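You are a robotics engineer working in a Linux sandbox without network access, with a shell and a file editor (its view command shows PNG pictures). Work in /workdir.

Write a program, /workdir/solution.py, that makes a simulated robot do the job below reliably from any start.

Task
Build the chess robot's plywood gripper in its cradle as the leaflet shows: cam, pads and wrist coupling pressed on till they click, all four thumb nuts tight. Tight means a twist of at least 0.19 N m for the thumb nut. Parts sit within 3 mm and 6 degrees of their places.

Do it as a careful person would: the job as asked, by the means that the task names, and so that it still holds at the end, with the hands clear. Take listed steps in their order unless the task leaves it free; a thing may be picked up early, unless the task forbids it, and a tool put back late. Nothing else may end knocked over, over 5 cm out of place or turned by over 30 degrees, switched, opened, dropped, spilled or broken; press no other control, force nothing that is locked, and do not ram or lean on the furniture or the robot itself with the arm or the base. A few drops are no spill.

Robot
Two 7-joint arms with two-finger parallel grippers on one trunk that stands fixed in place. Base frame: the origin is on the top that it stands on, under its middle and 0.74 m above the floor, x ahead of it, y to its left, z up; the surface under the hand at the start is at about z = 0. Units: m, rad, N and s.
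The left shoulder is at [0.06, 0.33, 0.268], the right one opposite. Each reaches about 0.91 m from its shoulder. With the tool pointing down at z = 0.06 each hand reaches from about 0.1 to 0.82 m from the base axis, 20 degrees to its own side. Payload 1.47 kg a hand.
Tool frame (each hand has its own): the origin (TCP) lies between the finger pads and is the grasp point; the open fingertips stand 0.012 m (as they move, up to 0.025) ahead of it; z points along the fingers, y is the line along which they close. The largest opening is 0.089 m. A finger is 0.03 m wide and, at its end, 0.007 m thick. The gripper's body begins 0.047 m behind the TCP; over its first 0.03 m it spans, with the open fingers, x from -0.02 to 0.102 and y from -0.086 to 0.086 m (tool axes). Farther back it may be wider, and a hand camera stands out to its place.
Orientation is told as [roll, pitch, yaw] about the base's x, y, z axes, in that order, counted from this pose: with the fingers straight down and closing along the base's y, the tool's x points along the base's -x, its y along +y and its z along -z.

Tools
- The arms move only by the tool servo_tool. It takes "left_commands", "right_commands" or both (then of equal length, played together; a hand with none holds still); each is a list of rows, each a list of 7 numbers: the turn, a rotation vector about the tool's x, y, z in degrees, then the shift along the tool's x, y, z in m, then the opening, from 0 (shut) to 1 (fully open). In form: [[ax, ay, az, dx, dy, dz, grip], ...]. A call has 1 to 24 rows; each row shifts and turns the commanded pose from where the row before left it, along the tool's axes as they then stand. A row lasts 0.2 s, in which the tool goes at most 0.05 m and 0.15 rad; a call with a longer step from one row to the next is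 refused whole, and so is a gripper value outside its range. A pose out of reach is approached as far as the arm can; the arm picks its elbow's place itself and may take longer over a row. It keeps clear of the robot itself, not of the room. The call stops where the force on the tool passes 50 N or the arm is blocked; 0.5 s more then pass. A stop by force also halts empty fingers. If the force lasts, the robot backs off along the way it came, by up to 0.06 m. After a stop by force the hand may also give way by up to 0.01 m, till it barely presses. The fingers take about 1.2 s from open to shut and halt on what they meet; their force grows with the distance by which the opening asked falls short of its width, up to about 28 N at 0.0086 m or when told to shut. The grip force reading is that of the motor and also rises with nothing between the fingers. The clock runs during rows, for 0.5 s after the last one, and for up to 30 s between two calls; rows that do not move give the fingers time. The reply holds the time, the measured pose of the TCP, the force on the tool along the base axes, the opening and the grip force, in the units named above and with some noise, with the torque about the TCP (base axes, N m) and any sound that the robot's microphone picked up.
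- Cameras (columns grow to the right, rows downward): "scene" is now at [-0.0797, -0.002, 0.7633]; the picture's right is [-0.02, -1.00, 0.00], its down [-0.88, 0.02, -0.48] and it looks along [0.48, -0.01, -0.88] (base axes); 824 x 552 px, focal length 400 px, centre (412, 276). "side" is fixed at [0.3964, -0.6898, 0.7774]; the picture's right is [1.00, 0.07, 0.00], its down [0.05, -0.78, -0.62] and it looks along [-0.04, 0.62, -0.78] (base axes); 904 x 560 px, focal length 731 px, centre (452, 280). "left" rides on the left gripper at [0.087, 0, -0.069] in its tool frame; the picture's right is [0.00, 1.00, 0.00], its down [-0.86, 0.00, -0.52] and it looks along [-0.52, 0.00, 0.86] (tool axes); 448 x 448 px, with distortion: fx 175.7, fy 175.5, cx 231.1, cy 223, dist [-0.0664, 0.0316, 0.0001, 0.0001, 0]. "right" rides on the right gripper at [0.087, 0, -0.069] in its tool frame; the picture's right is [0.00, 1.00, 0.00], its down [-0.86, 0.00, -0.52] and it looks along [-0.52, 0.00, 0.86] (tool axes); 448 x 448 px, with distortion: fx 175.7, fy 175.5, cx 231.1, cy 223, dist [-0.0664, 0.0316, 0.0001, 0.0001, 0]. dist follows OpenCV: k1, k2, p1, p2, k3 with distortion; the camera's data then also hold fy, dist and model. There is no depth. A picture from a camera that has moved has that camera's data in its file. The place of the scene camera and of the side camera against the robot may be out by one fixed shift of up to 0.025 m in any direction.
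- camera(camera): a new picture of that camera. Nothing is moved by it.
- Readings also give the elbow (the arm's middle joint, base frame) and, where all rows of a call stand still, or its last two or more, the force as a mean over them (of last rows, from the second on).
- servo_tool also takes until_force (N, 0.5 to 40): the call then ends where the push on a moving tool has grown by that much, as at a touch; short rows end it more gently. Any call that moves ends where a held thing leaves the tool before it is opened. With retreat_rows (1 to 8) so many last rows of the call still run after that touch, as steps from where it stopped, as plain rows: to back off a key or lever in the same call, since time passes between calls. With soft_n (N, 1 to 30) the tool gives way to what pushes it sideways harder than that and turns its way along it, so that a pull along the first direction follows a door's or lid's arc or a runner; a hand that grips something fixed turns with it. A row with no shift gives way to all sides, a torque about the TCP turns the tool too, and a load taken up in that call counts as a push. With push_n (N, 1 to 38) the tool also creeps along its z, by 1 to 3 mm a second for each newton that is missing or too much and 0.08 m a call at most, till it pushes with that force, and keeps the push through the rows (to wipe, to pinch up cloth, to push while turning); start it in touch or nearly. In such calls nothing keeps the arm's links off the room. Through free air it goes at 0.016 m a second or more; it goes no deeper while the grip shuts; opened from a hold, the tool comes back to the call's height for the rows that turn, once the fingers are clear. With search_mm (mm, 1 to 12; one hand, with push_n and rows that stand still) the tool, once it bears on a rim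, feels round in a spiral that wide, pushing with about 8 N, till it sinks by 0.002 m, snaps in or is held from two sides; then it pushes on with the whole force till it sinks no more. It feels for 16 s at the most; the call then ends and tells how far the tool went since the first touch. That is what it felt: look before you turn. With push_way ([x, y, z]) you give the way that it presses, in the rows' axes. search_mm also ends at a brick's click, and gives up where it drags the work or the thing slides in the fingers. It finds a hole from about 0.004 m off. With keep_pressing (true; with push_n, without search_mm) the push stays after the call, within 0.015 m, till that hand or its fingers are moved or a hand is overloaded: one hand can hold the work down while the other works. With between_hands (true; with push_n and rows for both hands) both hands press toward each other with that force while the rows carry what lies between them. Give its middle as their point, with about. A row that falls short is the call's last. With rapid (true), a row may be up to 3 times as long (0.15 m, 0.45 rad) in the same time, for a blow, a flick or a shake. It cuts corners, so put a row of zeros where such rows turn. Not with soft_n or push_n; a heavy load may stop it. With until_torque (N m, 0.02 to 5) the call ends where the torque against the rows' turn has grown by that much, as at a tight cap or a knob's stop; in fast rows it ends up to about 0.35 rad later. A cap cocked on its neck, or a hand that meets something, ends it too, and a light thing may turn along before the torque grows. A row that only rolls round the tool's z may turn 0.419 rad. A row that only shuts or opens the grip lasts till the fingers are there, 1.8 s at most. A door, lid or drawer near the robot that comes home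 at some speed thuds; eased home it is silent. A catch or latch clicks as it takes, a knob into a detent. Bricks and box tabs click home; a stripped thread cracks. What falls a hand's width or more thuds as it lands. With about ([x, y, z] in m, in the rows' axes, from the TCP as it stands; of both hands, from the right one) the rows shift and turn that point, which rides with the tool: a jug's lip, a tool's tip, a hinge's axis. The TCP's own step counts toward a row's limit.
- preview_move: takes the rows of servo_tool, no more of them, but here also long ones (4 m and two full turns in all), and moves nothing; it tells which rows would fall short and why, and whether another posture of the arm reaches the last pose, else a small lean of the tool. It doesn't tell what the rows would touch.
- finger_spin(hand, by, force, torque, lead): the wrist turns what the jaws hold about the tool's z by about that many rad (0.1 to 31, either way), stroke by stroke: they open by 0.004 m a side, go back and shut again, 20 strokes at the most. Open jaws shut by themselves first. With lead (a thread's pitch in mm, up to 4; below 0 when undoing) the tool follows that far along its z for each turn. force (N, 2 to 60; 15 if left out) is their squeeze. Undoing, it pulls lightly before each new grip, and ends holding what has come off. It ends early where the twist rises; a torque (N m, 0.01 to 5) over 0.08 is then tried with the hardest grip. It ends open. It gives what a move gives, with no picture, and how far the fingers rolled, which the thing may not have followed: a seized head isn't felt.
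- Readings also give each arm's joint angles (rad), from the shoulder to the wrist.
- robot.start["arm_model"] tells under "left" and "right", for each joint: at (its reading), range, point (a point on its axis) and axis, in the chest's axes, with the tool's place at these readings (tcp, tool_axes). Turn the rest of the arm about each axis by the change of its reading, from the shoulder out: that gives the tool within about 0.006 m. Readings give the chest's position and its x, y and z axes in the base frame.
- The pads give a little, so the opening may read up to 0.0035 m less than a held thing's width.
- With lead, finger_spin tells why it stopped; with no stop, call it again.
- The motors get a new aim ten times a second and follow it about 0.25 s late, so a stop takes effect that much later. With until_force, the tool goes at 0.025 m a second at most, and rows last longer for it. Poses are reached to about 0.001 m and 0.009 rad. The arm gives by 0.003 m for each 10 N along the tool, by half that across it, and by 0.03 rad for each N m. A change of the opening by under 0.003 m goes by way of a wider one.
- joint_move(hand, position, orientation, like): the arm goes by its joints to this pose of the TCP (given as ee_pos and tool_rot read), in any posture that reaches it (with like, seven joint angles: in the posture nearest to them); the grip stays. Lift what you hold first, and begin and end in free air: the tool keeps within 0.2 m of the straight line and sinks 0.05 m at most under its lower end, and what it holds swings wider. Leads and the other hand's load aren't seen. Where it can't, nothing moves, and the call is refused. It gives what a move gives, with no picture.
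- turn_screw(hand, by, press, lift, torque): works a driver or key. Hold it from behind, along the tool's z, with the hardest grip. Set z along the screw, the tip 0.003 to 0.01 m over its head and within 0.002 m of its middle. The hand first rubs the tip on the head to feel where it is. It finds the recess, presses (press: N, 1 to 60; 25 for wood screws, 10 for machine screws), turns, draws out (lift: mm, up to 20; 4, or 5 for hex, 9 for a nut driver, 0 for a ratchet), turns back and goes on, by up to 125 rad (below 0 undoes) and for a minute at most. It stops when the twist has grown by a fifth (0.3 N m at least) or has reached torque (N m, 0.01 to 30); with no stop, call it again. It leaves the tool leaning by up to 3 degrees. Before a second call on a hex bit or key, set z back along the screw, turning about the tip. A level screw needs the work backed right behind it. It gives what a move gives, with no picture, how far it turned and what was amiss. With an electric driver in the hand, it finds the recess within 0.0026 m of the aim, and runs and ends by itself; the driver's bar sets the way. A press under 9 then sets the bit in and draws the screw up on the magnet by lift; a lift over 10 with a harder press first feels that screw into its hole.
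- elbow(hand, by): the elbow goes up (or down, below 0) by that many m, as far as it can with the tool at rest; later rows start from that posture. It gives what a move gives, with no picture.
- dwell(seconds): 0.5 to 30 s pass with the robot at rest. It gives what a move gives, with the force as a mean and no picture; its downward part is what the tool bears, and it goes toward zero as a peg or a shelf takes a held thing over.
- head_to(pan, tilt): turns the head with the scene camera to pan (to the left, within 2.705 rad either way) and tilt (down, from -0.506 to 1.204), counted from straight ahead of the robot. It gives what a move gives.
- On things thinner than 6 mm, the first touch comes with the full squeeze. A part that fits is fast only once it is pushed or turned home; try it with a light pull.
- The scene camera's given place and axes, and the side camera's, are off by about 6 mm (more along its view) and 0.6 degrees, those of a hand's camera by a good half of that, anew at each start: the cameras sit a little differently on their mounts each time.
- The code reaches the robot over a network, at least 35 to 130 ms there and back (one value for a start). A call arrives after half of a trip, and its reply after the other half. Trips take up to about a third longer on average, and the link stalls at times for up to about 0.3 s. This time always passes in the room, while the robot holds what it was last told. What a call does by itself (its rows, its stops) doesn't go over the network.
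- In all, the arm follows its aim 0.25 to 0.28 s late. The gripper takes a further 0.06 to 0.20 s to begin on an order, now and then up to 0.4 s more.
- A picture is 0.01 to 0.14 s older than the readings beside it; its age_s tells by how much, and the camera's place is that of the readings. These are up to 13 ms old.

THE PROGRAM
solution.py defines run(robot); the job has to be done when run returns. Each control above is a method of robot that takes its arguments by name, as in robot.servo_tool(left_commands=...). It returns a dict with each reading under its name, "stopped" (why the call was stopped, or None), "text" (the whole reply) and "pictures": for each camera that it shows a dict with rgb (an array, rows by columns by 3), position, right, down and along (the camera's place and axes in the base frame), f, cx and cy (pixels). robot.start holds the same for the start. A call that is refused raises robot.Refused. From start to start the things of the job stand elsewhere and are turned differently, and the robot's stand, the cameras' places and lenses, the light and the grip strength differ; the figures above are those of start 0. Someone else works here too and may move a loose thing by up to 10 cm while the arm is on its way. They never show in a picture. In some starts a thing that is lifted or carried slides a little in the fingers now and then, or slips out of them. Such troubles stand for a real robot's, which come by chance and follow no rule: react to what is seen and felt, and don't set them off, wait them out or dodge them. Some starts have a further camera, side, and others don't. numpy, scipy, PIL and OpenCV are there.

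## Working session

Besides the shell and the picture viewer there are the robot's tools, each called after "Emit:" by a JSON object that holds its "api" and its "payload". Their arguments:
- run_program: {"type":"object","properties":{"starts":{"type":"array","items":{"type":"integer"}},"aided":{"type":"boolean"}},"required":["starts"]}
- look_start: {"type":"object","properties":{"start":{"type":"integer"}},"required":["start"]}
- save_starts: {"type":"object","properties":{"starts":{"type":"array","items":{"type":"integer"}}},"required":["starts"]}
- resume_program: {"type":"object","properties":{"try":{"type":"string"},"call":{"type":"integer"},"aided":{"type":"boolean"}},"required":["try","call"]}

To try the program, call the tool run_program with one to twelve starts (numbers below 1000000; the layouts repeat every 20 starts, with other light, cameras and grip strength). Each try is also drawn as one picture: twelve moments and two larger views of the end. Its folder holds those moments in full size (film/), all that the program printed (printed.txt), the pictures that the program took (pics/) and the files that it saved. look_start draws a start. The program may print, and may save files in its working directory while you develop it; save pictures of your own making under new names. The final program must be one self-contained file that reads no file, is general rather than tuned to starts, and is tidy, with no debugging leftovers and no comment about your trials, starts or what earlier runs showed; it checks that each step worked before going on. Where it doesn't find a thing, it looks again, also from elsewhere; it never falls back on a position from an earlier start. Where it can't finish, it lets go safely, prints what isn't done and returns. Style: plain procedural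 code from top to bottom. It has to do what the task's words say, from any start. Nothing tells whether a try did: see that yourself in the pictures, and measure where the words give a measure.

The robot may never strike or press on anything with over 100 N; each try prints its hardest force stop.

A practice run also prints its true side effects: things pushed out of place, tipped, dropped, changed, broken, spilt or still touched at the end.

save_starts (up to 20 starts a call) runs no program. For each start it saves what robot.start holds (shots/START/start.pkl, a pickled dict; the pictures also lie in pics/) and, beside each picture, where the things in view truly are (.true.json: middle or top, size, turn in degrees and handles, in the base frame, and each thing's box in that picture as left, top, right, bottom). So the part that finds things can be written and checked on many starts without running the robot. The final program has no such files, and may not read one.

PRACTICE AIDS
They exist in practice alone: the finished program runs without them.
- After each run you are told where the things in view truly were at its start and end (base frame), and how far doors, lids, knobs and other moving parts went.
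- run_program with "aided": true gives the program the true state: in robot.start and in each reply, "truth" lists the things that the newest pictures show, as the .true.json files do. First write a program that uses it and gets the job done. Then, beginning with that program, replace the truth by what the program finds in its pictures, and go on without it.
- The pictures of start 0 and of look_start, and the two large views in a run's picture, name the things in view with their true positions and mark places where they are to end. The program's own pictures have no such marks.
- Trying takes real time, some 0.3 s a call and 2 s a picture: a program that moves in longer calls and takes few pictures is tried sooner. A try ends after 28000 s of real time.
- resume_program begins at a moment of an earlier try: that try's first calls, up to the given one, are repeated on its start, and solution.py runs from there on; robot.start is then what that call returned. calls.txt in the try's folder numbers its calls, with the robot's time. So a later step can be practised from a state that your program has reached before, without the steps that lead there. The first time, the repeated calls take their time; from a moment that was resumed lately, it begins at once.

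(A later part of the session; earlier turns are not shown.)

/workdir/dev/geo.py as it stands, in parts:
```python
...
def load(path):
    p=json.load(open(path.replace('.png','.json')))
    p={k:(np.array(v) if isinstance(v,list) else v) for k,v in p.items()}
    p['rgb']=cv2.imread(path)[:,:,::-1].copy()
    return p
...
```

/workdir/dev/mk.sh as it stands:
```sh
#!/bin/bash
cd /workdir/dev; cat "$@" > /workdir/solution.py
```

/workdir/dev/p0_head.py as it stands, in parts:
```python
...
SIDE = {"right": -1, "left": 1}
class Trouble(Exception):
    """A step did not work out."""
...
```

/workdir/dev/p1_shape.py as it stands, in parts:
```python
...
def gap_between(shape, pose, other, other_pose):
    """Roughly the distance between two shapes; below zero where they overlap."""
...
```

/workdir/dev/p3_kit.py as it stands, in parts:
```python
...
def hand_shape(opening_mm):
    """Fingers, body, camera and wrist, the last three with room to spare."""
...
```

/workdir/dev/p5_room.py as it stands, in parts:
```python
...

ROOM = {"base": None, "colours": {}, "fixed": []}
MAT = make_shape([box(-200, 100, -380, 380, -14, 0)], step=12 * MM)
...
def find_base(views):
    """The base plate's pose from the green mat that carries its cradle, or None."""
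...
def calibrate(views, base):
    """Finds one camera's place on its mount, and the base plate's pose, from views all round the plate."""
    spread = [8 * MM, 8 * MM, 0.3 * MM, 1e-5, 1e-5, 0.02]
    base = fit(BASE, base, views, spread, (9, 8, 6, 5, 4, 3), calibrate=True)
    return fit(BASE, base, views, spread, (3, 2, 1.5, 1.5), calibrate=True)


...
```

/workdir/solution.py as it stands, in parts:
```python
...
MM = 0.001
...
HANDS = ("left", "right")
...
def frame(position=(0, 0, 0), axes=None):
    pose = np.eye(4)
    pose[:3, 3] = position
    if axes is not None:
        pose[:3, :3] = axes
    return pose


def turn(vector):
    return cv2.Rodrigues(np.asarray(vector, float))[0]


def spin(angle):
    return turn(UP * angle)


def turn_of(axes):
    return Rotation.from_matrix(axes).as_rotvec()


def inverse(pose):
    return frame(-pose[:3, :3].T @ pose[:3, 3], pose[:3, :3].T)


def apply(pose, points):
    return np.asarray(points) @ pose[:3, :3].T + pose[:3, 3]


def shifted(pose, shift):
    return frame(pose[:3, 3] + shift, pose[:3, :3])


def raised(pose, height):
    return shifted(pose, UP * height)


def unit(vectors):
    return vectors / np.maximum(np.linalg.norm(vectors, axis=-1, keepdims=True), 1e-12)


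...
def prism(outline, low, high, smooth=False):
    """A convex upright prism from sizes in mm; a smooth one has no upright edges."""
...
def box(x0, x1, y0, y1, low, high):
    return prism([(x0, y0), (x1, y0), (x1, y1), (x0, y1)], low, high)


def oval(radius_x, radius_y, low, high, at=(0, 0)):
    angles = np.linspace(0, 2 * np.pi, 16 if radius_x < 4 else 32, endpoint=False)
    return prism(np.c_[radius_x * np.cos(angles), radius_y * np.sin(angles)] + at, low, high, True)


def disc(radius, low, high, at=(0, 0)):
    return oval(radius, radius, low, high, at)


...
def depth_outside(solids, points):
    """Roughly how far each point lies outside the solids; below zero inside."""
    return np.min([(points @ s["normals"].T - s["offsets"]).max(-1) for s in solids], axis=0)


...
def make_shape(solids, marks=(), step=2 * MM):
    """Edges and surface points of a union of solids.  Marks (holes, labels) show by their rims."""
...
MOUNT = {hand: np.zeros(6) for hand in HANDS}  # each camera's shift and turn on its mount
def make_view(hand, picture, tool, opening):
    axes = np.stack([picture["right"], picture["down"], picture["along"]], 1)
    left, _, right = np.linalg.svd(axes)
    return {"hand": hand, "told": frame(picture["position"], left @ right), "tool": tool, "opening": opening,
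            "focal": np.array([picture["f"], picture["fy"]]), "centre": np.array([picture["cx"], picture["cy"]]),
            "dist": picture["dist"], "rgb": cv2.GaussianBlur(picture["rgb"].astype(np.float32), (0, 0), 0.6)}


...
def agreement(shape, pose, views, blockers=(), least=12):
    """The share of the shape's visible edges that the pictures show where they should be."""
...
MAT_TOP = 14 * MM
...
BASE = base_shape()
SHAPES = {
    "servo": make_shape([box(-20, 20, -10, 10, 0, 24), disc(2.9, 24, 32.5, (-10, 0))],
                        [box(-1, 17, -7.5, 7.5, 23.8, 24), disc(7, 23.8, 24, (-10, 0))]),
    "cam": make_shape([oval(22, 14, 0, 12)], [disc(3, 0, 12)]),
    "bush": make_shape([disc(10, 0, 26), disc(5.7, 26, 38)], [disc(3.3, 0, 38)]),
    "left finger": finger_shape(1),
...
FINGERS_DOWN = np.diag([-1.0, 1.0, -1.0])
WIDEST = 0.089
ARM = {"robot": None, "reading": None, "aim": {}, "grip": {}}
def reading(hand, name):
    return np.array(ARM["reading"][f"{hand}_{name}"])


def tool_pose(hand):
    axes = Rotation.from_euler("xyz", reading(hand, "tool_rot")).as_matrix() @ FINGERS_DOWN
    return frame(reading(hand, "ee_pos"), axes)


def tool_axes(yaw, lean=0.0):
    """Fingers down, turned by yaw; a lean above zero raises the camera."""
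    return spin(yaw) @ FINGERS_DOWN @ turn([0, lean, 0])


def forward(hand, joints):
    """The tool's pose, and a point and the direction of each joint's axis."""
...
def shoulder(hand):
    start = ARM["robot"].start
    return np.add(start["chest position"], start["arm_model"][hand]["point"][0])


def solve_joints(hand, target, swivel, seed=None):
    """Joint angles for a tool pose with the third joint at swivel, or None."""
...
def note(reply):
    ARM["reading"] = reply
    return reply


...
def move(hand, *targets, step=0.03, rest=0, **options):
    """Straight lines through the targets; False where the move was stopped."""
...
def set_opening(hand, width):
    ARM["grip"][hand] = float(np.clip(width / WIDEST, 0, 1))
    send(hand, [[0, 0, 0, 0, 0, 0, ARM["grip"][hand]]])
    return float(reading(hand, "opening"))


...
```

View /tmp/m.png

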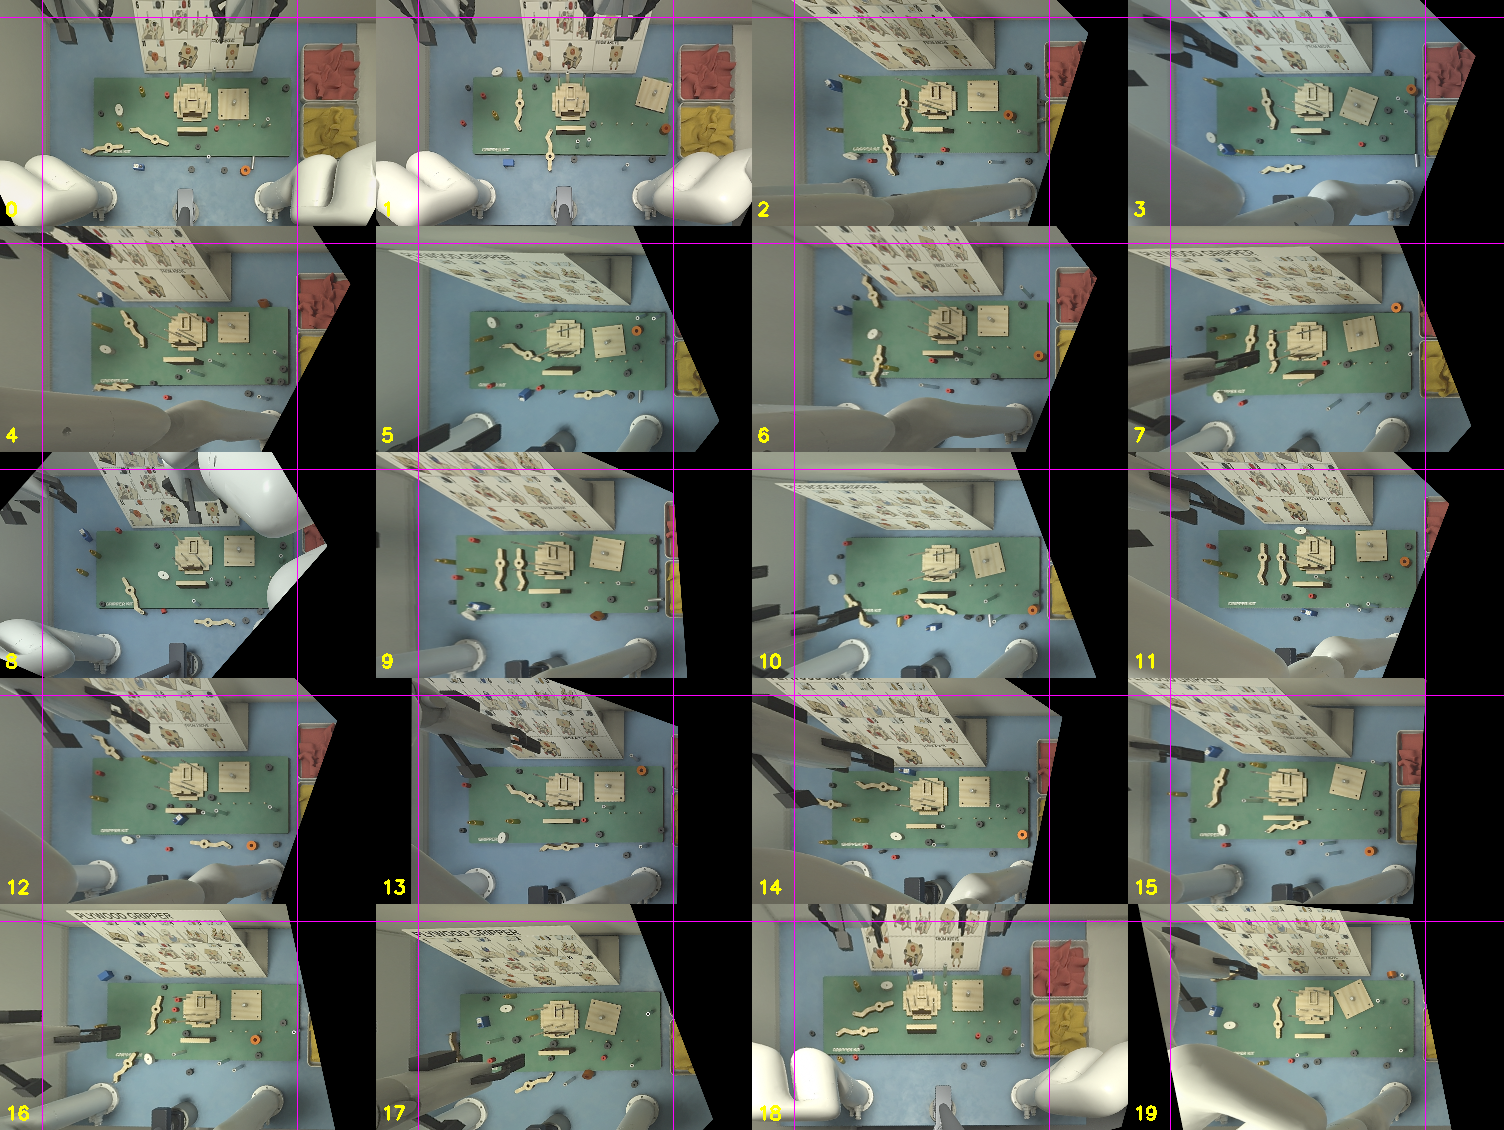

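```bash
cd /workdir/dev
python - <<'EOF'
s=open('p5_room.py').read()
s=s.replace('"fixed": []}','"fixed": {}}\nTHINGS = []  # the parts that lie about or sit in the assembly: kind, pose, built')
open('p5_room.py','w').write(s)
EOF
cat > p6_travel.py <<'EOF'
# ---------------------------------------------------------------- free space and travel

TRAVEL_HEIGHT = 0.2
TABLE = make_shape([box(-300, 900, -900, 900, -90, 0)], step=0.3)
WALLS = make_shape([box(-900, 600, 570, 900, -90, 1200), box(330, 600, -900, 900, -90, 1200)], step=0.3)
TRAYS = make_shape([box(-200, 300, -700, -417, -14, 42)], step=0.02)
LEAFLET = make_shape([prism([(-3, 0), (131, 285), (200, 285), (200, 0)], -230, 230)], step=0.02)
TRUNK = make_shape([box(-150, 112, -45, 45, 0, 70)] + [solid for y in (330, -330) for solid in (
    disc(68, 0, 190, (60, y)), oval(78, 122, 190, 350, (60, y)))], step=0.03)


def is_clear(shape, pose, margin, without=None):
    obstacles = [*ROOM["fixed"].values(), *((SHAPES[t["kind"]], t["pose"]) for t in THINGS if t is not without)]
    return all(gap_between(shape, pose, *obstacle) >= margin for obstacle in obstacles)


def arm_room(hand, joints):
    """How far elbow and forearm keep off walls, leaflet and table, beyond what they need."""
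    _, points, axes = forward(hand, joints)
    links = np.array([points[3] + 0.11 * axes[3], points[3] - 0.11 * axes[3], points[4]])
    gaps = [depth_outside(shape["solids"], apply(inverse(pose), links)).min()
            for shape, pose in (ROOM["fixed"]["walls"], ROOM["fixed"]["leaflet"])]
    return min(min(gaps) - 0.085, links[:, 2].min() - 0.14)


def line_between(start, end):
    count = int(np.linalg.norm(end[:3, 3] - start[:3, 3]) / 0.06) + 1
    vector = turn_of(start[:3, :3].T @ end[:3, :3])
    return [frame(start[:3, 3] + share * (end[:3, 3] - start[:3, 3]), start[:3, :3] @ turn(share * vector))
            for share in np.arange(1, count + 1) / count]


def posture(hand, poses):
    """Joint angles at the first pose from which the arm passes through the others with room, or None."""
    line = [poses[0]] + [pose for pair in zip(poses, poses[1:]) for pose in line_between(*pair)]
    for swivel in (0, 0.3, -0.3, 0.6, -0.6, 0.9, -0.9):
        chain = [None]
        for pose in line:
            chain.append(solve_joints(hand, pose, swivel, chain[-1]))
            if chain[-1] is None or arm_room(hand, chain[-1]) < 0:
                break
        else:
            return chain[1]
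    return None


def backed_off(tool, distance):
    return tool @ frame([0, 0, -distance])


def station_over(tool):
    """A pose at travel height, well off the arms' columns, from which the tool is reached in a line."""
    station = raised(tool, max(0, TRAVEL_HEIGHT - tool[2, 3]))
    for hand in HANDS:
        outward = (station[:3, 3] - shoulder(hand)) * [1, 1, 0]
        station = shifted(station, unit(outward) * max(0, 0.25 - np.linalg.norm(outward)))
    return station


def path_room(hand, corners):
    """The least room of arm and hand along straight joint moves, beyond what they need."""
    shape, least = hand_shape(round(ARM["grip"][hand] * WIDEST / MM)), 1.0
    for start, end in zip(corners, corners[1:]):
        for share in np.linspace(0, 1, int(np.abs(end - start).max() / 0.25) + 3)[1:-1]:
            joints = start + share * (end - start)
            tool = forward(hand, joints)[0]
            gaps = [gap_between(shape, tool, *ROOM["fixed"][name]) for name in ("walls", "leaflet", "trunk")]
            least = min(least, arm_room(hand, joints), min(gaps) - 0.01, tool[2, 3] - TRAVEL_HEIGHT + 0.035)
    return least


def joint_line(hand, goal, target):
    """Goes to the goal's joint angles in pieces so short that the arm keeps to the straight joint path."""
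    start = reading(hand, "joint angles")
    count = int(np.abs(goal - start)[:6].max() / 0.9) + 1
    for piece in range(1, count + 1):
        joints = start + (goal - start) * piece / count
        tool = target if piece == count and target is not None else forward(hand, joints)[0]
        angles = Rotation.from_matrix(tool[:3, :3] @ FINGERS_DOWN).as_euler("xyz")
        reply = note(ARM["robot"].joint_move(hand=hand, position=tool[:3, 3].tolist(), orientation=angles.tolist(),
                                             like=joints.tolist()))
        ARM["aim"][hand] = tool_pose(hand) if reply["stopped"] else tool
        if reply["stopped"]:
            raise Trouble(f"the {hand} arm was stopped on its way: {reply['stopped']}")


def travel(hand, goal, target=None):
    """Takes the arm to these joint angles, directly or by way of a high pose over the middle."""
    middle = frame([0.34, SIDE[hand] * 0.16, 0.33], tool_axes(0))
    hub = solve_joints(hand, middle @ frame(axes=spin(SIDE[hand] * 2.5)), 0)
    here = reading(hand, "joint angles")
    routes = [[goal], [np.r_[hub[:6], (here[6] + goal[6]) / 2], goal],
              [np.r_[hub[:6], here[6]], np.r_[hub[:6], goal[6]], goal]]
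    if path_room(hand, [here, goal]) < 0:
        routes.sort(key=lambda route: -min(path_room(hand, [here, *route]), 0))
    for route in routes:
        try:
            for joints in route:
                joint_line(hand, joints, target if joints is goal else None)
            return
        except ARM["robot"].Refused:
            continue
    raise Trouble(f"the {hand} arm finds no way")


def rise(hand):
    """Lifts the tool to travel height."""
    station = station_over(ARM["aim"][hand])
    if not np.allclose(station, ARM["aim"][hand], atol=0.005):
        move(hand, station)


def stow(hand):
    """Raises an arm over its own column, out of the other's way."""
    if hand in ARM["at work"]:
        postures = [np.array([outward, -0.9, 0, 1.4, 0, 1.5, 0]) for outward in (0, -0.15, -0.3)]
        rise(hand)
        travel(hand, max(postures, key=lambda joints: min(arm_room(hand, joints), 0)))
        ARM["at work"].remove(hand)


def go_to(hand, tool, then=()):
    """Brings the tool to a pose from above, in a posture that also suits the poses that follow."""
    station = station_over(tool)
    joints = posture(hand, [station, tool, *then])
    if joints is None:
        raise Trouble(f"the {hand} arm does not reach")
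    stow(HANDS[1 - HANDS.index(hand)])
    ARM["at work"].add(hand)
    rise(hand)
    travel(hand, joints, station)
    if not np.allclose(station, tool):
        move(hand, tool, rest=1)
    if np.linalg.norm(tool_pose(hand)[:3, 3] - tool[:3, 3]) > 5 * MM:
        ARM["aim"][hand] = tool_pose(hand)
        raise Trouble(f"the {hand} hand fell short")


def can_go(hand, tool, opening, margin=0.01):
    shape = hand_shape(round(opening / MM))
    poses = [station_over(tool), tool]
    return all(is_clear(shape, pose, margin) for pose in poses) and posture(hand, poses) is not None


def viewpoint(target, distance, yaw, lean, row):
    """The tool pose that shows the target in the middle column of the picture, at this row."""
    axes = tool_axes(yaw, lean)
    angle = np.radians(31.15) - np.arctan((223 - row) / 175.5)
    return frame(target - axes @ ([0.087, 0, -0.069] + distance * np.array([-np.sin(angle), 0, np.cos(angle)])), axes)


def views_from(hand, tools):
    """Pictures from these poses, each drawn toward the middle as far as need be."""
    views = []
    if ARM["grip"][hand] < 1:
        set_opening(hand, WIDEST)
    for tool in tools:
        inward = np.array([0.38, 0, 0.25]) - tool[:3, 3]
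        for nearer in (shifted(tool, inward * share) for share in (0, 0.06, 0.12, 0.2, 0.3)):
            if can_go(hand, nearer, WIDEST):
                go_to(hand, nearer)
                views.append(take_view(hand))
                break
    return views


def place_room(base):
    """Sets the zones to keep off about the base plate's pose."""
    ROOM["base"] = base
    ROOM["fixed"].update(table=(TABLE, frame()), mat=(MAT, base), base=(BASE, base), trays=(TRAYS, base),
                         trunk=(TRUNK, frame()), walls=(WALLS, base))


def place_leaflet(foot):
    ROOM["fixed"]["leaflet"] = (LEAFLET, foot @ frame(axes=turn([np.pi / 2, 0, 0])))


def survey_views(hand, shift=0.0):
    """Pictures of this hand's half of the table, from both sides."""
    side, base = SIDE[hand], ROOM["base"]
    spots = [(30, 110, 90), (30, 240, 90), (30, 370, 90), (-130, 370, 90), (-140, 240, 90), (-150, 110, 90),
             (-130, 120, 180), (0, 360, 180), (30, 330, -90), (-110, 330, -90), (-150, 90, -90)]
    return views_from(hand, [frame(apply(base, [x * MM + shift, (side * y + 15) * MM + shift, 0.165]),
                                   tool_axes(np.radians(side * yaw), 0.1)) for x, y, yaw in spots])


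def calibration_views(hand):
    target = apply(ROOM["base"], [-0.01, 0, 0.026])
    return views_from(hand, [viewpoint(target, 0.22, np.radians(SIDE[hand] * yaw), np.radians(lean), row)
                             for yaw, lean, row in ((10, -10, 120), (270, -25, 170), (180, 5, 110), (90, -35, 150))])


def find_mat():
    """Looks down from high up, keeping well off the wall, till the mat with the cradle is found."""
    ROOM["fixed"].update(trunk=(TRUNK, frame()), walls=(WALLS, frame([0.4, -0.09, 0])))
    place_leaflet(frame([0.5, 0, 0]))
    views = []
    for x, height in ((0.38, 0.33), (0.32, 0.4), (0.44, 0.4)):
        views += views_from("right", [frame([x, y, height], tool_axes(-0.3)) for y in (-0.14, 0.1)])
        base = find_base(views)
        if base is not None:
            return base
    raise Trouble("the mat with the cradle is not to be seen")


EOF
cat > x_util.py <<'EOF'
import pickle
np.set_printoptions(precision=4,suppress=True,linewidth=200)
LAST={'n':0}
def begin(robot):
    if 'arm_model' not in robot.start: print('no arm model');robot.start['arm_model']=pickle.load(open('/workdir/shots/0/start.pkl','rb'))['arm_model']
    ARM['robot']=robot;note(robot.start)
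    for h in HANDS: ARM['aim'][h]=tool_pose(h);ARM['grip'][h]=float(np.clip(reading(h,'opening')/0.0885,0,1))
def take_view(hand):
    time.sleep(0.3)
    r=ARM['robot'].camera(camera=hand)
    LAST['r']=r;LAST['n']+=1
    r['state']={k:v for k,v in ARM['reading'].items() if k not in('pictures','truth')}
    pickle.dump(r,open('v%03d.pkl'%LAST['n'],'wb'))
    v=make_view(hand,r['pictures'][hand],tool_pose(hand),float(reading(hand,'opening')));v['n']=LAST['n']
    return v
def extra():
    t=ARM['reading']['text'].split('\n')
    return [l.replace('; the commanded pose is now the measured one','') for l in t if not l.startswith(('left_','right_','chest','head pan','clock','stops so','left joints','right joints'))]
def st(h,tag=''):
    print(tag,'t',ARM['reading']['clock'],'F',reading(h,'contact_force'),'M',reading(h,'moment'),'op',reading(h,'opening'),'gf',reading(h,'grip_force'),extra())
def pp(T): return np.r_[T[:3,3]*1000,np.degrees(turn_of(T[:3,:3]))].round(1)
_joint_line=joint_line
def joint_line(hand,goal,target):
    try: _joint_line(hand,goal,target)
    except ARM['robot'].Refused as e: print('REFUSED',hand,goal,e);raise
    d=np.abs(reading(hand,'joint angles')-goal).max()
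    if d>0.2: print('LIKE MISSED',hand,goal,reading(hand,'joint angles'))
EOF
cat > e9.py <<'EOF'
def run(robot):
    begin(robot);t=time.process_time()
    base=find_mat();place_room(base);place_leaflet(base@frame([0.11,0,-MAT_TOP]));out={'rough':base}
    for hand in HANDS:
        C=calibration_views(hand);S=survey_views(hand)
        b=calibrate(C+[S[0],S[5]],ROOM['base']);out[hand]=(b,MOUNT[hand].copy(),[v['n'] for v in C],[v['n'] for v in S]);place_room(b)
        print(hand,len(C),len(S),pp(base),pp(b),round(agreement(BASE,b,C),2),round(time.process_time()-t,1))
    pickle.dump(out,open('survey.pk','wb'))
EOF
./mk.sh p[0-9]*.py x_util.py e9.py; python -c "
exec(open('/workdir/solution.py').read())"
```

```text
(no output)
```

Emit:
{"api": "run_program", "payload": {"starts": [6,18], "aided": true}}

```text
start 6: the program ran to its end; ended at 152 s after 130 calls; force stops 0; side effects: none; picture: runs/023_start6/film.png
truly, at the start (base frame, m): servo motor middle [0.484, 0.34, 0.017], turned -170.0 degrees; pivot bush middle [0.253, 0.13, 0.033], turned -136.0 degrees; plywood finger middle [0.264, 0.19, 0.026], turned -98.0 degrees; collar middle [0.54, 0.311, 0.005], turned -174.0 degrees; pivot bush middle [0.277, 0.275, 0.033], turned 66.0 degrees; plywood finger middle [0.555, 0.224, 0.021], turned 120.0 degrees; collar middle [0.237, 0.257, 0.019], turned 46.0 degrees; spacer middle [0.545, -0.379, 0.025], turned 76.0 degrees; spacer middle [0.314, -0.193, 0.039], turned 103.0 degrees; spacer middle [0.186, -0.013, 0.025], turned 127.0 degrees; spacer middle [0.275, -0.16, 0.039], turned 166.0 degrees; cover plate middle [0.439, -0.249, 0.026], turned -90.0 degrees; oval cam middle [0.385, 0.206, 0.02], turned -132.0 degrees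; grip pad middle [0.171, -0.07, 0.007], turned 104.0 degrees; grip pad middle [0.284, -0.023, 0.021], turned 66.0 degrees; thumb nut middle [0.498, -0.363, 0.021], turned -138.0 degrees
truly, at the end (base frame, m): servo motor middle [0.484, 0.34, 0.017], turned -170.0 degrees; pivot bush middle [0.253, 0.13, 0.033], turned -136.0 degrees; plywood finger middle [0.264, 0.19, 0.026], turned -98.0 degrees; collar middle [0.54, 0.311, 0.005], turned -174.0 degrees; pivot bush middle [0.277, 0.275, 0.033], turned 66.0 degrees; plywood finger middle [0.555, 0.224, 0.021], turned 120.0 degrees; collar middle [0.237, 0.257, 0.019], turned 46.0 degrees; spacer middle [0.545, -0.379, 0.025], turned 76.0 degrees; spacer middle [0.314, -0.193, 0.039], turned 103.0 degrees; spacer middle [0.186, -0.013, 0.025], turned 127.0 degrees; spacer middle [0.275, -0.16, 0.039], turned 166.0 degrees; cover plate middle [0.439, -0.249, 0.026], turned -90.0 degrees; oval cam middle [0.385, 0.206, 0.02], turned -132.0 degrees; grip pad middle [0.171, -0.07, 0.007], turned 104.0 degrees; grip pad middle [0.284, -0.023, 0.021], turned 66.0 degrees; thumb nut middle [0.498, -0.363, 0.021], turned -138.0 degrees
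right 4 11 [424.9 -72.6  14.   -0.   -0.    0.2] [420.9 -74.5  13.9   0.   -0.    0. ] 0.71 2.5
left 4 11 [424.9 -72.6  14.   -0.   -0.    0.2] [421.1 -75.2  15.1   0.   -0.    0. ] 0.74 5.4

start 18: the program ran to its end; ended at 151 s after 128 calls; force stops 0; side effects: none; picture: runs/023_start18/film.png
truly, at the start (base frame, m): servo motor middle [0.514, 0.09, 0.031], turned -171.0 degrees; pivot bush middle [0.197, 0.387, 0.019], turned -54.0 degrees; plywood finger middle [0.301, 0.322, 0.026], turned -174.0 degrees; collar middle [0.305, 0.504, 0.005], turned -11.0 degrees; pivot bush middle [0.467, 0.318, 0.033], turned 14.0 degrees; plywood finger middle [0.387, 0.261, 0.026], turned -165.0 degrees; collar middle [0.245, 0.307, 0.019], turned 77.0 degrees; spacer middle [0.228, -0.287, 0.039], turned 48.0 degrees; spacer middle [0.451, -0.012, 0.039], turned -118.0 degrees; spacer middle [0.276, -0.262, 0.039], turned -68.0 degrees; spacer middle [0.518, -0.012, 0.039], turned 103.0 degrees; cover plate middle [0.439, -0.099, 0.026], turned -90.0 degrees; oval cam middle [0.475, 0.208, 0.02], turned -176.0 degrees; grip pad middle [0.209, 0.334, 0.007], turned 5.0 degrees; grip pad middle [0.283, -0.136, 0.021], turned 17.0 degrees; thumb nut middle [0.174, -0.085, 0.007], turned -96.0 degrees
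truly, at the end (base frame, m): servo motor middle [0.514, 0.09, 0.031], turned -171.0 degrees; pivot bush middle [0.197, 0.387, 0.019], turned -54.0 degrees; plywood finger middle [0.301, 0.322, 0.026], turned -174.0 degrees; collar middle [0.305, 0.504, 0.005], turned -11.0 degrees; pivot bush middle [0.467, 0.318, 0.033], turned 14.0 degrees; plywood finger middle [0.387, 0.261, 0.026], turned -165.0 degrees; collar middle [0.245, 0.307, 0.019], turned 77.0 degrees; spacer middle [0.228, -0.287, 0.039], turned 48.0 degrees; spacer middle [0.451, -0.012, 0.039], turned -118.0 degrees; spacer middle [0.276, -0.262, 0.039], turned -68.0 degrees; spacer middle [0.518, -0.012, 0.039], turned 103.0 degrees; cover plate middle [0.439, -0.099, 0.026], turned -90.0 degrees; oval cam middle [0.475, 0.208, 0.02], turned -176.0 degrees; grip pad middle [0.209, 0.334, 0.007], turned 5.0 degrees; grip pad middle [0.283, -0.136, 0.021], turned 17.0 degrees; thumb nut middle [0.174, -0.085, 0.007], turned -96.0 degrees
right 4 11 [421.3  75.8  14.   -0.    0.   -0.1] [420.5  75.3  14.    0.   -0.   -0.1] 0.68 2.7
left 4 11 [421.3  75.8  14.   -0.    0.   -0.1] [420.5  74.7  14.7   0.   -0.    0.1] 0.75 4.9
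```

```bash
cd /workdir/dev; sed -i 's/spread = \[8 \* MM, 8 \* MM, 0.3 \* MM, 1e-5, 1e-5, 0.02\]/spread = [8 * MM, 8 * MM, 1e-5, 1e-5, 1e-5, 0.02]/' p5_room.py; ./mk.sh p[0-9]*.py x_util.py e9.py
```

```text
(no output)
```

Emit:
{"api": "run_program", "payload": {"starts": [20,21,22,23,24,25,27,28,29], "aided": true}}

```text
start 20: the program ran to its end; ended at 147 s after 130 calls; force stops 0; side effects: none; picture: runs/024_start20/film.png
truly, at the start (base frame, m): servo motor middle [0.177, 0.181, 0.017], turned -5.0 degrees; pivot bush middle [0.325, 0.248, 0.033], turned 126.0 degrees; plywood finger middle [0.289, 0.14, 0.026], turned 160.0 degrees; collar middle [0.253, -0.046, 0.019], turned -85.0 degrees; pivot bush middle [0.455, 0.165, 0.033], turned -146.0 degrees; plywood finger middle [0.243, 0.318, 0.026], turned -174.0 degrees; collar middle [0.379, 0.325, 0.019], turned 1.0 degrees; spacer middle [0.516, -0.103, 0.039], turned 42.0 degrees; spacer middle [0.196, -0.26, 0.006], turned -96.0 degrees; spacer middle [0.334, -0.295, 0.039], turned 91.0 degrees; spacer middle [0.204, -0.084, 0.025], turned -119.0 degrees; cover plate middle [0.416, -0.181, 0.026], turned -179.0 degrees; oval cam middle [0.39, 0.254, 0.02], turned -80.0 degrees; grip pad middle [0.448, 0.072, 0.021], turned -114.0 degrees; grip pad middle [0.321, -0.117, 0.021], turned 136.0 degrees; thumb nut middle [0.474, -0.379, 0.021], turned -131.0 degrees
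truly, at the end (base frame, m): servo motor middle [0.177, 0.181, 0.017], turned -5.0 degrees; pivot bush middle [0.325, 0.248, 0.033], turned 126.0 degrees; plywood finger middle [0.289, 0.14, 0.026], turned 160.0 degrees; collar middle [0.253, -0.046, 0.019], turned -85.0 degrees; pivot bush middle [0.455, 0.165, 0.033], turned -146.0 degrees; plywood finger middle [0.243, 0.318, 0.026], turned -174.0 degrees; collar middle [0.379, 0.325, 0.019], turned 1.0 degrees; spacer middle [0.516, -0.103, 0.039], turned 42.0 degrees; spacer middle [0.196, -0.26, 0.006], turned -96.0 degrees; spacer middle [0.334, -0.295, 0.039], turned 91.0 degrees; spacer middle [0.204, -0.084, 0.025], turned -119.0 degrees; cover plate middle [0.416, -0.181, 0.026], turned -179.0 degrees; oval cam middle [0.39, 0.254, 0.02], turned -80.0 degrees; grip pad middle [0.448, 0.072, 0.021], turned -114.0 degrees; grip pad middle [0.321, -0.117, 0.021], turned 136.0 degrees; thumb nut middle [0.474, -0.379, 0.021], turned -131.0 degrees
right 4 11 [420.2 -21.4  14.    0.    0.    0. ] [421.6 -24.2  14.    0.   -0.   -0. ] 0.67 2.9
left 4 11 [420.2 -21.4  14.    0.    0.    0. ] [422.2 -24.7  14.    0.   -0.   -0. ] 0.67 5.4

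start 21: the program ran to its end; ended at 163 s after 130 calls; force stops 0; side effects: none; picture: runs/024_start21/film.png
truly, at the start (base frame, m): servo motor middle [0.182, 0.216, 0.01], turned -108.0 degrees; pivot bush middle [0.513, 0.171, 0.033], turned 39.0 degrees; plywood finger middle [0.386, 0.173, 0.026], turned -90.0 degrees; collar middle [0.485, 0.38, 0.005], turned 78.0 degrees; pivot bush middle [0.36, 0.262, 0.033], turned 145.0 degrees; plywood finger middle [0.233, 0.055, 0.026], turned 89.0 degrees; collar middle [0.479, 0.115, 0.019], turned -44.0 degrees; spacer middle [0.169, -0.234, 0.025], turned 66.0 degrees; spacer middle [0.5, -0.011, 0.039], turned -166.0 degrees; spacer middle [0.248, -0.049, 0.039], turned -85.0 degrees; spacer middle [0.255, -0.09, 0.039], turned -38.0 degrees; cover plate middle [0.451, -0.344, 0.026], turned 165.0 degrees; oval cam middle [0.545, 0.264, 0.006], turned 28.0 degrees; grip pad middle [0.441, 0.312, 0.021], turned -142.0 degrees; grip pad middle [0.343, 0.396, 0.007], turned -162.0 degrees; thumb nut middle [0.51, 0.066, 0.021], turned -108.0 degrees
truly, at the end (base frame, m): servo motor middle [0.182, 0.216, 0.01], turned -108.0 degrees; pivot bush middle [0.513, 0.171, 0.033], turned 39.0 degrees; plywood finger middle [0.386, 0.173, 0.026], turned -90.0 degrees; collar middle [0.485, 0.38, 0.005], turned 78.0 degrees; pivot bush middle [0.36, 0.262, 0.033], turned 145.0 degrees; plywood finger middle [0.233, 0.055, 0.026], turned 89.0 degrees; collar middle [0.479, 0.115, 0.019], turned -44.0 degrees; spacer middle [0.169, -0.234, 0.025], turned 66.0 degrees; spacer middle [0.5, -0.011, 0.039], turned -166.0 degrees; spacer middle [0.248, -0.049, 0.039], turned -85.0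 degrees; spacer middle [0.255, -0.09, 0.039], turned -38.0 degrees; cover plate middle [0.451, -0.344, 0.026], turned 165.0 degrees; oval cam middle [0.545, 0.264, 0.006], turned 28.0 degrees; grip pad middle [0.441, 0.312, 0.021], turned -142.0 degrees; grip pad middle [0.343, 0.396, 0.007], turned -162.0 degrees; thumb nut middle [0.51, 0.066, 0.021], turned -108.0 degrees
right 4 11 [422.6 -24.6  14.    0.   -0.   -0.1] [420.8 -23.9  14.    0.   -0.   -0.1] 0.78 2.9
left 4 11 [422.6 -24.6  14.    0.   -0.   -0.1] [420.3 -24.3  14.    0.   -0.    0.1] 0.71 5.3

start 22: the program ran to its end; ended at 146 s after 128 calls; force stops 0; side effects: none; picture: runs/024_start22/film.png
truly, at the start (base frame, m): servo motor middle [0.485, 0.387, 0.017], turned -55.0 degrees; pivot bush middle [0.501, 0.291, 0.033], turned 51.0 degrees; plywood finger middle [0.21, 0.164, 0.024], turned -92.0 degrees; collar middle [0.182, -0.009, 0.005], turned -41.0 degrees; pivot bush middle [0.31, 0.369, 0.019], turned 152.0 degrees; plywood finger middle [0.386, 0.1, 0.026], turned -90.0 degrees; collar middle [0.207, 0.068, 0.009], turned -91.0 degrees; spacer middle [0.292, -0.371, 0.039], turned -54.0 degrees; spacer middle [0.268, 0.085, 0.039], turned -36.0 degrees; spacer middle [0.343, -0.427, 0.024], turned -7.0 degrees; spacer middle [0.183, -0.252, 0.025], turned -145.0 degrees; cover plate middle [0.439, -0.199, 0.026], turned -90.0 degrees; oval cam middle [0.21, 0.325, 0.013], turned -3.0 degrees; grip pad middle [0.191, 0.256, 0.007], turned -34.0 degrees; grip pad middle [0.232, -0.053, 0.021], turned 110.0 degrees; thumb nut middle [0.187, -0.362, 0.007], turned -155.0 degrees
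truly, at the end (base frame, m): servo motor middle [0.485, 0.387, 0.017], turned -55.0 degrees; pivot bush middle [0.501, 0.291, 0.033], turned 51.0 degrees; plywood finger middle [0.21, 0.164, 0.024], turned -92.0 degrees; collar middle [0.182, -0.009, 0.005], turned -41.0 degrees; pivot bush middle [0.31, 0.369, 0.019], turned 152.0 degrees; plywood finger middle [0.386, 0.1, 0.026], turned -90.0 degrees; collar middle [0.207, 0.068, 0.009], turned -91.0 degrees; spacer middle [0.292, -0.371, 0.039], turned -54.0 degrees; spacer middle [0.268, 0.085, 0.039], turned -36.0 degrees; spacer middle [0.343, -0.427, 0.024], turned -7.0 degrees; spacer middle [0.183, -0.252, 0.025], turned -145.0 degrees; cover plate middle [0.439, -0.199, 0.026], turned -90.0 degrees; grip pad middle [0.191, 0.256, 0.007], turned -34.0 degrees; grip pad middle [0.232, -0.053, 0.021], turned 110.0 degrees; thumb nut middle [0.187, -0.362, 0.007], turned -155.0 degrees; thumb nut middle [0.416, -0.415, 0.01], turned 20.0 degrees
LIKE MISSED left [-0.3 -0.9  0.   1.4  0.   1.5  0. ] [ 0.768 -0.819  0.18   1.33  -0.958  1.861  0.555]
right 4 11 [416.8 -22.   14.   -0.    0.    0.2] [421.3 -24.6  14.    0.   -0.   -0.1] 0.76 2.9
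left 4 11 [416.8 -22.   14.   -0.    0.    0.2] [421.6 -24.9  14.    0.   -0.    0.1] 0.73 5.7

start 23: the program ran to its end; ended at 157 s after 130 calls; force stops 0; side effects: none; picture: runs/024_start23/film.png
truly, at the start (base frame, m): servo motor middle [0.243, 0.297, 0.031], turned -54.0 degrees; pivot bush middle [0.232, 0.224, 0.033], turned -107.0 degrees; plywood finger middle [0.168, 0.112, 0.012], turned -172.0 degrees; collar middle [0.53, 0.197, 0.009], turned 64.0 degrees; pivot bush middle [0.494, 0.339, 0.033], turned 146.0 degrees; plywood finger middle [0.396, 0.144, 0.026], turned -78.0 degrees; collar middle [0.275, 0.185, 0.019], turned 46.0 degrees; spacer middle [0.412, -0.368, 0.039], turned -7.0 degrees; spacer middle [0.365, -0.396, 0.039], turned -120.0 degrees; spacer middle [0.197, -0.406, 0.006], turned 93.0 degrees; spacer middle [0.266, -0.014, 0.039], turned -39.0 degrees; cover plate middle [0.404, -0.194, 0.026], turned 69.0 degrees; oval cam middle [0.292, 0.383, 0.006], turned 123.0 degrees; grip pad middle [0.395, 0.208, 0.021], turned -117.0 degrees; grip pad middle [0.258, -0.207, 0.021], turned -45.0 degrees; thumb nut middle [0.386, -0.307, 0.021], turned -35.0 degrees
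truly, at the end (base frame, m): servo motor middle [0.243, 0.297, 0.031], turned -54.0 degrees; pivot bush middle [0.232, 0.224, 0.033], turned -107.0 degrees; plywood finger middle [0.168, 0.112, 0.012], turned -172.0 degrees; collar middle [0.53, 0.197, 0.009], turned 64.0 degrees; pivot bush middle [0.494, 0.339, 0.033], turned 146.0 degrees; plywood finger middle [0.396, 0.144, 0.026], turned -78.0 degrees; collar middle [0.275, 0.185, 0.019], turned 46.0 degrees; spacer middle [0.412, -0.368, 0.039], turned -7.0 degrees; spacer middle [0.365, -0.396, 0.039], turned -120.0 degrees; spacer middle [0.197, -0.406, 0.006], turned 93.0 degrees; spacer middle [0.266, -0.014, 0.039], turned -39.0 degrees; cover plate middle [0.404, -0.194, 0.026], turned 69.0 degrees; oval cam middle [0.292, 0.383, 0.006], turned 123.0 degrees; grip pad middle [0.395, 0.208, 0.021], turned -117.0 degrees; grip pad middle [0.258, -0.207, 0.021], turned -45.0 degrees; thumb nut middle [0.386, -0.307, 0.021], turned -35.0 degrees
right 4 11 [418.7 -24.9  14.    0.   -0.    0. ] [420.7 -24.2  14.    0.    0.   -0.1] 0.75 3.0
left 4 11 [418.7 -24.9  14.    0.   -0.    0. ] [420.8 -24.7  14.    0.   -0.    0.1] 0.73 5.4

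start 24: the program ran to its end; ended at 153 s after 130 calls; force stops 0; side effects: none; picture: runs/024_start24/film.png
truly, at the start (base frame, m): servo motor middle [0.553, 0.302, 0.017], turned -79.0 degrees; pivot bush middle [0.433, 0.281, 0.033], turned -54.0 degrees; plywood finger middle [0.21, 0.263, 0.019], turned -172.0 degrees; collar middle [0.226, 0.108, 0.019], turned 146.0 degrees; pivot bush middle [0.549, 0.357, 0.019], turned 108.0 degrees; plywood finger middle [0.431, 0.178, 0.026], turned -60.0 degrees; collar middle [0.249, 0.012, 0.019], turned 8.0 degrees; spacer middle [0.294, -0.153, 0.039], turned 144.0 degrees; spacer middle [0.257, -0.076, 0.039], turned 13.0 degrees; spacer middle [0.167, -0.317, 0.025], turned 114.0 degrees; spacer middle [0.324, -0.383, 0.039], turned 104.0 degrees; cover plate middle [0.439, -0.199, 0.026], turned -90.0 degrees; oval cam middle [0.353, 0.281, 0.02], turned -22.0 degrees; grip pad middle [0.173, 0.069, 0.007], turned -101.0 degrees; grip pad middle [0.465, -0.111, 0.021], turned -118.0 degrees; thumb nut middle [0.187, -0.247, 0.007], turned -29.0 degrees
truly, at the end (base frame, m): servo motor middle [0.553, 0.302, 0.017], turned -79.0 degrees; pivot bush middle [0.433, 0.281, 0.033], turned -54.0 degrees; plywood finger middle [0.21, 0.263, 0.019], turned -172.0 degrees; collar middle [0.226, 0.108, 0.019], turned 146.0 degrees; pivot bush middle [0.549, 0.357, 0.019], turned 108.0 degrees; plywood finger middle [0.431, 0.178, 0.026], turned -60.0 degrees; collar middle [0.249, 0.012, 0.019], turned 8.0 degrees; spacer middle [0.294, -0.153, 0.039], turned 144.0 degrees; spacer middle [0.257, -0.076, 0.039], turned 13.0 degrees; spacer middle [0.167, -0.317, 0.025], turned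 114.0 degrees; spacer middle [0.324, -0.383, 0.039], turned 104.0 degrees; cover plate middle [0.439, -0.199, 0.026], turned -90.0 degrees; oval cam middle [0.353, 0.281, 0.02], turned -22.0 degrees; grip pad middle [0.173, 0.069, 0.007], turned -101.0 degrees; grip pad middle [0.465, -0.111, 0.021], turned -118.0 degrees; thumb nut middle [0.187, -0.247, 0.007], turned -29.0 degrees
right 4 11 [425.9 -22.2  14.    0.   -0.   -0.2] [420.9 -23.6  14.   -0.   -0.   -0.1] 0.73 2.9
left 4 11 [425.9 -22.2  14.    0.   -0.   -0.2] [420.4 -23.3  14.    0.   -0.    0.1] 0.75 5.2

start 25: the program ran to its end; ended at 153 s after 131 calls; force stops 0; side effects: none; picture: runs/024_start25/film.png
truly, at the start (base frame, m): servo motor middle [0.202, 0.13, 0.024], turned 71.0 degrees; pivot bush middle [0.301, 0.307, 0.033], turned -147.0 degrees; plywood finger middle [0.367, 0.137, 0.026], turned 160.0 degrees; collar middle [0.466, 0.157, 0.019], turned -112.0 degrees; pivot bush middle [0.421, 0.272, 0.033], turned 66.0 degrees; plywood finger middle [0.201, -0.13, 0.012], turned 2.0 degrees; collar middle [0.209, 0.0, 0.009], turned -74.0 degrees; spacer middle [0.516, 0.038, 0.039], turned -34.0 degrees; spacer middle [0.509, -0.325, 0.039], turned 124.0 degrees; spacer middle [0.508, -0.383, 0.039], turned 69.0 degrees; spacer middle [0.196, -0.305, 0.006], turned 88.0 degrees; cover plate middle [0.411, -0.191, 0.026], turned 97.0 degrees; oval cam middle [0.481, 0.253, 0.02], turned -62.0 degrees; grip pad middle [0.233, 0.069, 0.021], turned -85.0 degrees; grip pad middle [0.239, 0.259, 0.021], turned 132.0 degrees; thumb nut middle [0.388, -0.297, 0.021], turned 113.0 degrees
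truly, at the end (base frame, m): servo motor middle [0.202, 0.13, 0.024], turned 71.0 degrees; pivot bush middle [0.301, 0.307, 0.033], turned -147.0 degrees; plywood finger middle [0.367, 0.137, 0.026], turned 160.0 degrees; collar middle [0.466, 0.157, 0.019], turned -112.0 degrees; pivot bush middle [0.421, 0.272, 0.033], turned 66.0 degrees; plywood finger middle [0.201, -0.13, 0.012], turned 2.0 degrees; collar middle [0.209, 0.0, 0.009], turned -74.0 degrees; spacer middle [0.516, 0.038, 0.039], turned -34.0 degrees; spacer middle [0.509, -0.325, 0.039], turned 124.0 degrees; spacer middle [0.508, -0.383, 0.039], turned 69.0 degrees; spacer middle [0.196, -0.305, 0.006], turned 88.0 degrees; cover plate middle [0.411, -0.191, 0.026], turned 97.0 degrees; oval cam middle [0.481, 0.253, 0.02], turned -62.0 degrees; grip pad middle [0.233, 0.069, 0.021], turned -85.0 degrees; grip pad middle [0.239, 0.259, 0.021], turned 132.0 degrees; thumb nut middle [0.388, -0.297, 0.021], turned 113.0 degrees
right 4 11 [419.2 -24.8  14.   -0.    0.    0. ] [421.7 -23.6  14.   -0.   -0.   -0. ] 0.69 2.9
left 4 11 [419.2 -24.8  14.   -0.    0.    0. ] [422.  -23.2  14.   -0.   -0.    0. ] 0.64 5.0

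start 27: the program ran to its end; ended at 154 s after 130 calls; force stops 0; side effects: none; picture: runs/024_start27/film.png
truly, at the start (base frame, m): servo motor middle [0.542, 0.232, 0.017], turned 19.0 degrees; pivot bush middle [0.291, 0.349, 0.033], turned -74.0 degrees; plywood finger middle [0.407, 0.183, 0.026], turned -101.0 degrees; collar middle [0.469, 0.324, 0.019], turned -109.0 degrees; pivot bush middle [0.446, 0.254, 0.033], turned -69.0 degrees; plywood finger middle [0.386, 0.1, 0.026], turned -90.0 degrees; collar middle [0.472, 0.398, 0.005], turned 39.0 degrees; spacer middle [0.376, -0.419, 0.025], turned 28.0 degrees; spacer middle [0.187, -0.126, 0.025], turned -99.0 degrees; spacer middle [0.171, -0.233, 0.025], turned 36.0 degrees; spacer middle [0.282, -0.043, 0.039], turned -166.0 degrees; cover plate middle [0.445, -0.224, 0.026], turned -170.0 degrees; oval cam middle [0.222, 0.295, 0.02], turned 125.0 degrees; grip pad middle [0.19, 0.231, 0.007], turned 113.0 degrees; grip pad middle [0.34, -0.095, 0.021], turned -93.0 degrees; thumb nut middle [0.333, -0.175, 0.021], turned 72.0 degrees
truly, at the end (base frame, m): servo motor middle [0.542, 0.232, 0.017], turned 19.0 degrees; pivot bush middle [0.291, 0.349, 0.033], turned -74.0 degrees; plywood finger middle [0.407, 0.183, 0.026], turned -101.0 degrees; collar middle [0.469, 0.324, 0.019], turned -109.0 degrees; pivot bush middle [0.446, 0.254, 0.033], turned -69.0 degrees; plywood finger middle [0.386, 0.1, 0.026], turned -90.0 degrees; collar middle [0.472, 0.398, 0.005], turned 39.0 degrees; spacer middle [0.376, -0.419, 0.025], turned 28.0 degrees; spacer middle [0.187, -0.126, 0.025], turned -99.0 degrees; spacer middle [0.171, -0.233, 0.025], turned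 36.0 degrees; spacer middle [0.282, -0.043, 0.039], turned -166.0 degrees; cover plate middle [0.445, -0.224, 0.026], turned -170.0 degrees; oval cam middle [0.222, 0.295, 0.02], turned 125.0 degrees; grip pad middle [0.19, 0.231, 0.007], turned 113.0 degrees; grip pad middle [0.34, -0.095, 0.021], turned -93.0 degrees; thumb nut middle [0.333, -0.175, 0.021], turned 72.0 degrees
right 4 11 [418.9 -19.7  14.    0.    0.    0.1] [420.6 -24.1  14.    0.   -0.    0. ] 0.75 2.8
left 4 11 [418.9 -19.7  14.    0.    0.    0.1] [420.3 -24.9  14.    0.   -0.    0. ] 0.71 5.1

start 28: the program ran to its end; ended at 148 s after 130 calls; force stops 0; side effects: none; picture: runs/024_start28/film.png
truly, at the start (base frame, m): servo motor middle [0.505, 0.397, 0.017], turned -57.0 degrees; pivot bush middle [0.359, 0.407, 0.019], turned 155.0 degrees; plywood finger middle [0.263, 0.207, 0.026], turned -61.0 degrees; collar middle [0.46, 0.119, 0.019], turned -18.0 degrees; pivot bush middle [0.422, 0.345, 0.033], turned 42.0 degrees; plywood finger middle [0.165, -0.1, 0.012], turned -5.0 degrees; collar middle [0.235, 0.327, 0.019], turned 134.0 degrees; spacer middle [0.233, -0.041, 0.039], turned -25.0 degrees; spacer middle [0.397, -0.359, 0.039], turned -150.0 degrees; spacer middle [0.26, -0.35, 0.039], turned 82.0 degrees; spacer middle [0.312, -0.106, 0.039], turned -103.0 degrees; cover plate middle [0.439, -0.199, 0.026], turned -90.0 degrees; oval cam middle [0.343, 0.09, 0.02], turned 153.0 degrees; grip pad middle [0.517, 0.264, 0.021], turned -137.0 degrees; grip pad middle [0.21, 0.097, 0.008], turned -70.0 degrees; thumb nut middle [0.315, -0.157, 0.021], turned 59.0 degrees
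truly, at the end (base frame, m): servo motor middle [0.505, 0.397, 0.017], turned -57.0 degrees; pivot bush middle [0.359, 0.407, 0.019], turned 155.0 degrees; plywood finger middle [0.263, 0.207, 0.026], turned -61.0 degrees; collar middle [0.46, 0.119, 0.019], turned -18.0 degrees; pivot bush middle [0.422, 0.345, 0.033], turned 42.0 degrees; plywood finger middle [0.165, -0.1, 0.012], turned -5.0 degrees; collar middle [0.235, 0.327, 0.019], turned 134.0 degrees; spacer middle [0.233, -0.041, 0.039], turned -25.0 degrees; spacer middle [0.397, -0.359, 0.039], turned -150.0 degrees; spacer middle [0.26, -0.35, 0.039], turned 82.0 degrees; spacer middle [0.312, -0.106, 0.039], turned -103.0 degrees; cover plate middle [0.439, -0.199, 0.026], turned -90.0 degrees; oval cam middle [0.343, 0.09, 0.02], turned 153.0 degrees; grip pad middle [0.517, 0.264, 0.021], turned -137.0 degrees; grip pad middle [0.21, 0.097, 0.008], turned -70.0 degrees; thumb nut middle [0.315, -0.157, 0.021], turned 59.0 degrees
right 4 11 [413.9 -13.9  14.   -0.    0.   -0.1] [417.  -19.7  14.   -0.    0.    0.6] 0.29 2.9
left 4 11 [413.9 -13.9  14.   -0.    0.   -0.1] [422.1 -24.1  14.   -0.   -0.    0. ] 0.72 5.2

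start 29: the program ran to its end; ended at 160 s after 130 calls; force stops 0; side effects: none; picture: runs/024_start29/film.png
truly, at the start (base frame, m): servo motor middle [0.252, 0.246, 0.031], turned 160.0 degrees; pivot bush middle [0.383, 0.248, 0.033], turned 28.0 degrees; plywood finger middle [0.386, 0.172, 0.026], turned -90.0 degrees; collar middle [0.333, 0.258, 0.019], turned 158.0 degrees; pivot bush middle [0.42, 0.382, 0.019], turned 12.0 degrees; plywood finger middle [0.386, 0.1, 0.026], turned -90.0 degrees; collar middle [0.266, 0.389, 0.005], turned -57.0 degrees; spacer middle [0.33, -0.302, 0.039], turned -70.0 degrees; spacer middle [0.242, -0.4, 0.039], turned -88.0 degrees; spacer middle [0.504, -0.106, 0.039], turned 114.0 degrees; spacer middle [0.27, -0.403, 0.02], turned 4.0 degrees; cover plate middle [0.445, -0.221, 0.026], turned 81.0 degrees; oval cam middle [0.216, 0.297, 0.018], turned -103.0 degrees; grip pad middle [0.498, 0.272, 0.021], turned -84.0 degrees; grip pad middle [0.359, 0.337, 0.021], turned -157.0 degrees; thumb nut middle [0.273, -0.239, 0.021], turned -23.0 degrees
truly, at the end (base frame, m): servo motor middle [0.252, 0.246, 0.031], turned 160.0 degrees; pivot bush middle [0.383, 0.248, 0.033], turned 28.0 degrees; plywood finger middle [0.386, 0.172, 0.026], turned -90.0 degrees; collar middle [0.333, 0.258, 0.019], turned 158.0 degrees; pivot bush middle [0.42, 0.382, 0.019], turned 12.0 degrees; plywood finger middle [0.386, 0.1, 0.026], turned -90.0 degrees; collar middle [0.266, 0.389, 0.005], turned -57.0 degrees; spacer middle [0.33, -0.302, 0.039], turned -70.0 degrees; spacer middle [0.242, -0.4, 0.039], turned -88.0 degrees; spacer middle [0.504, -0.106, 0.039], turned 114.0 degrees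; spacer middle [0.27, -0.403, 0.02], turned 4.0 degrees; cover plate middle [0.445, -0.221, 0.026], turned 81.0 degrees; oval cam middle [0.216, 0.297, 0.018], turned -103.0 degrees; grip pad middle [0.498, 0.272, 0.021], turned -84.0 degrees; grip pad middle [0.359, 0.337, 0.021], turned -157.0 degrees; thumb nut middle [0.273, -0.239, 0.021], turned -23.0 degrees
right 4 11 [425.6 -28.2  14.   -0.    0.    0. ] [421.5 -24.5  14.   -0.   -0.    0. ] 0.72 2.8
left 4 11 [425.6 -28.2  14.   -0.    0.    0. ] [422.2 -24.5  14.   -0.   -0.   -0. ] 0.73 5.2
```

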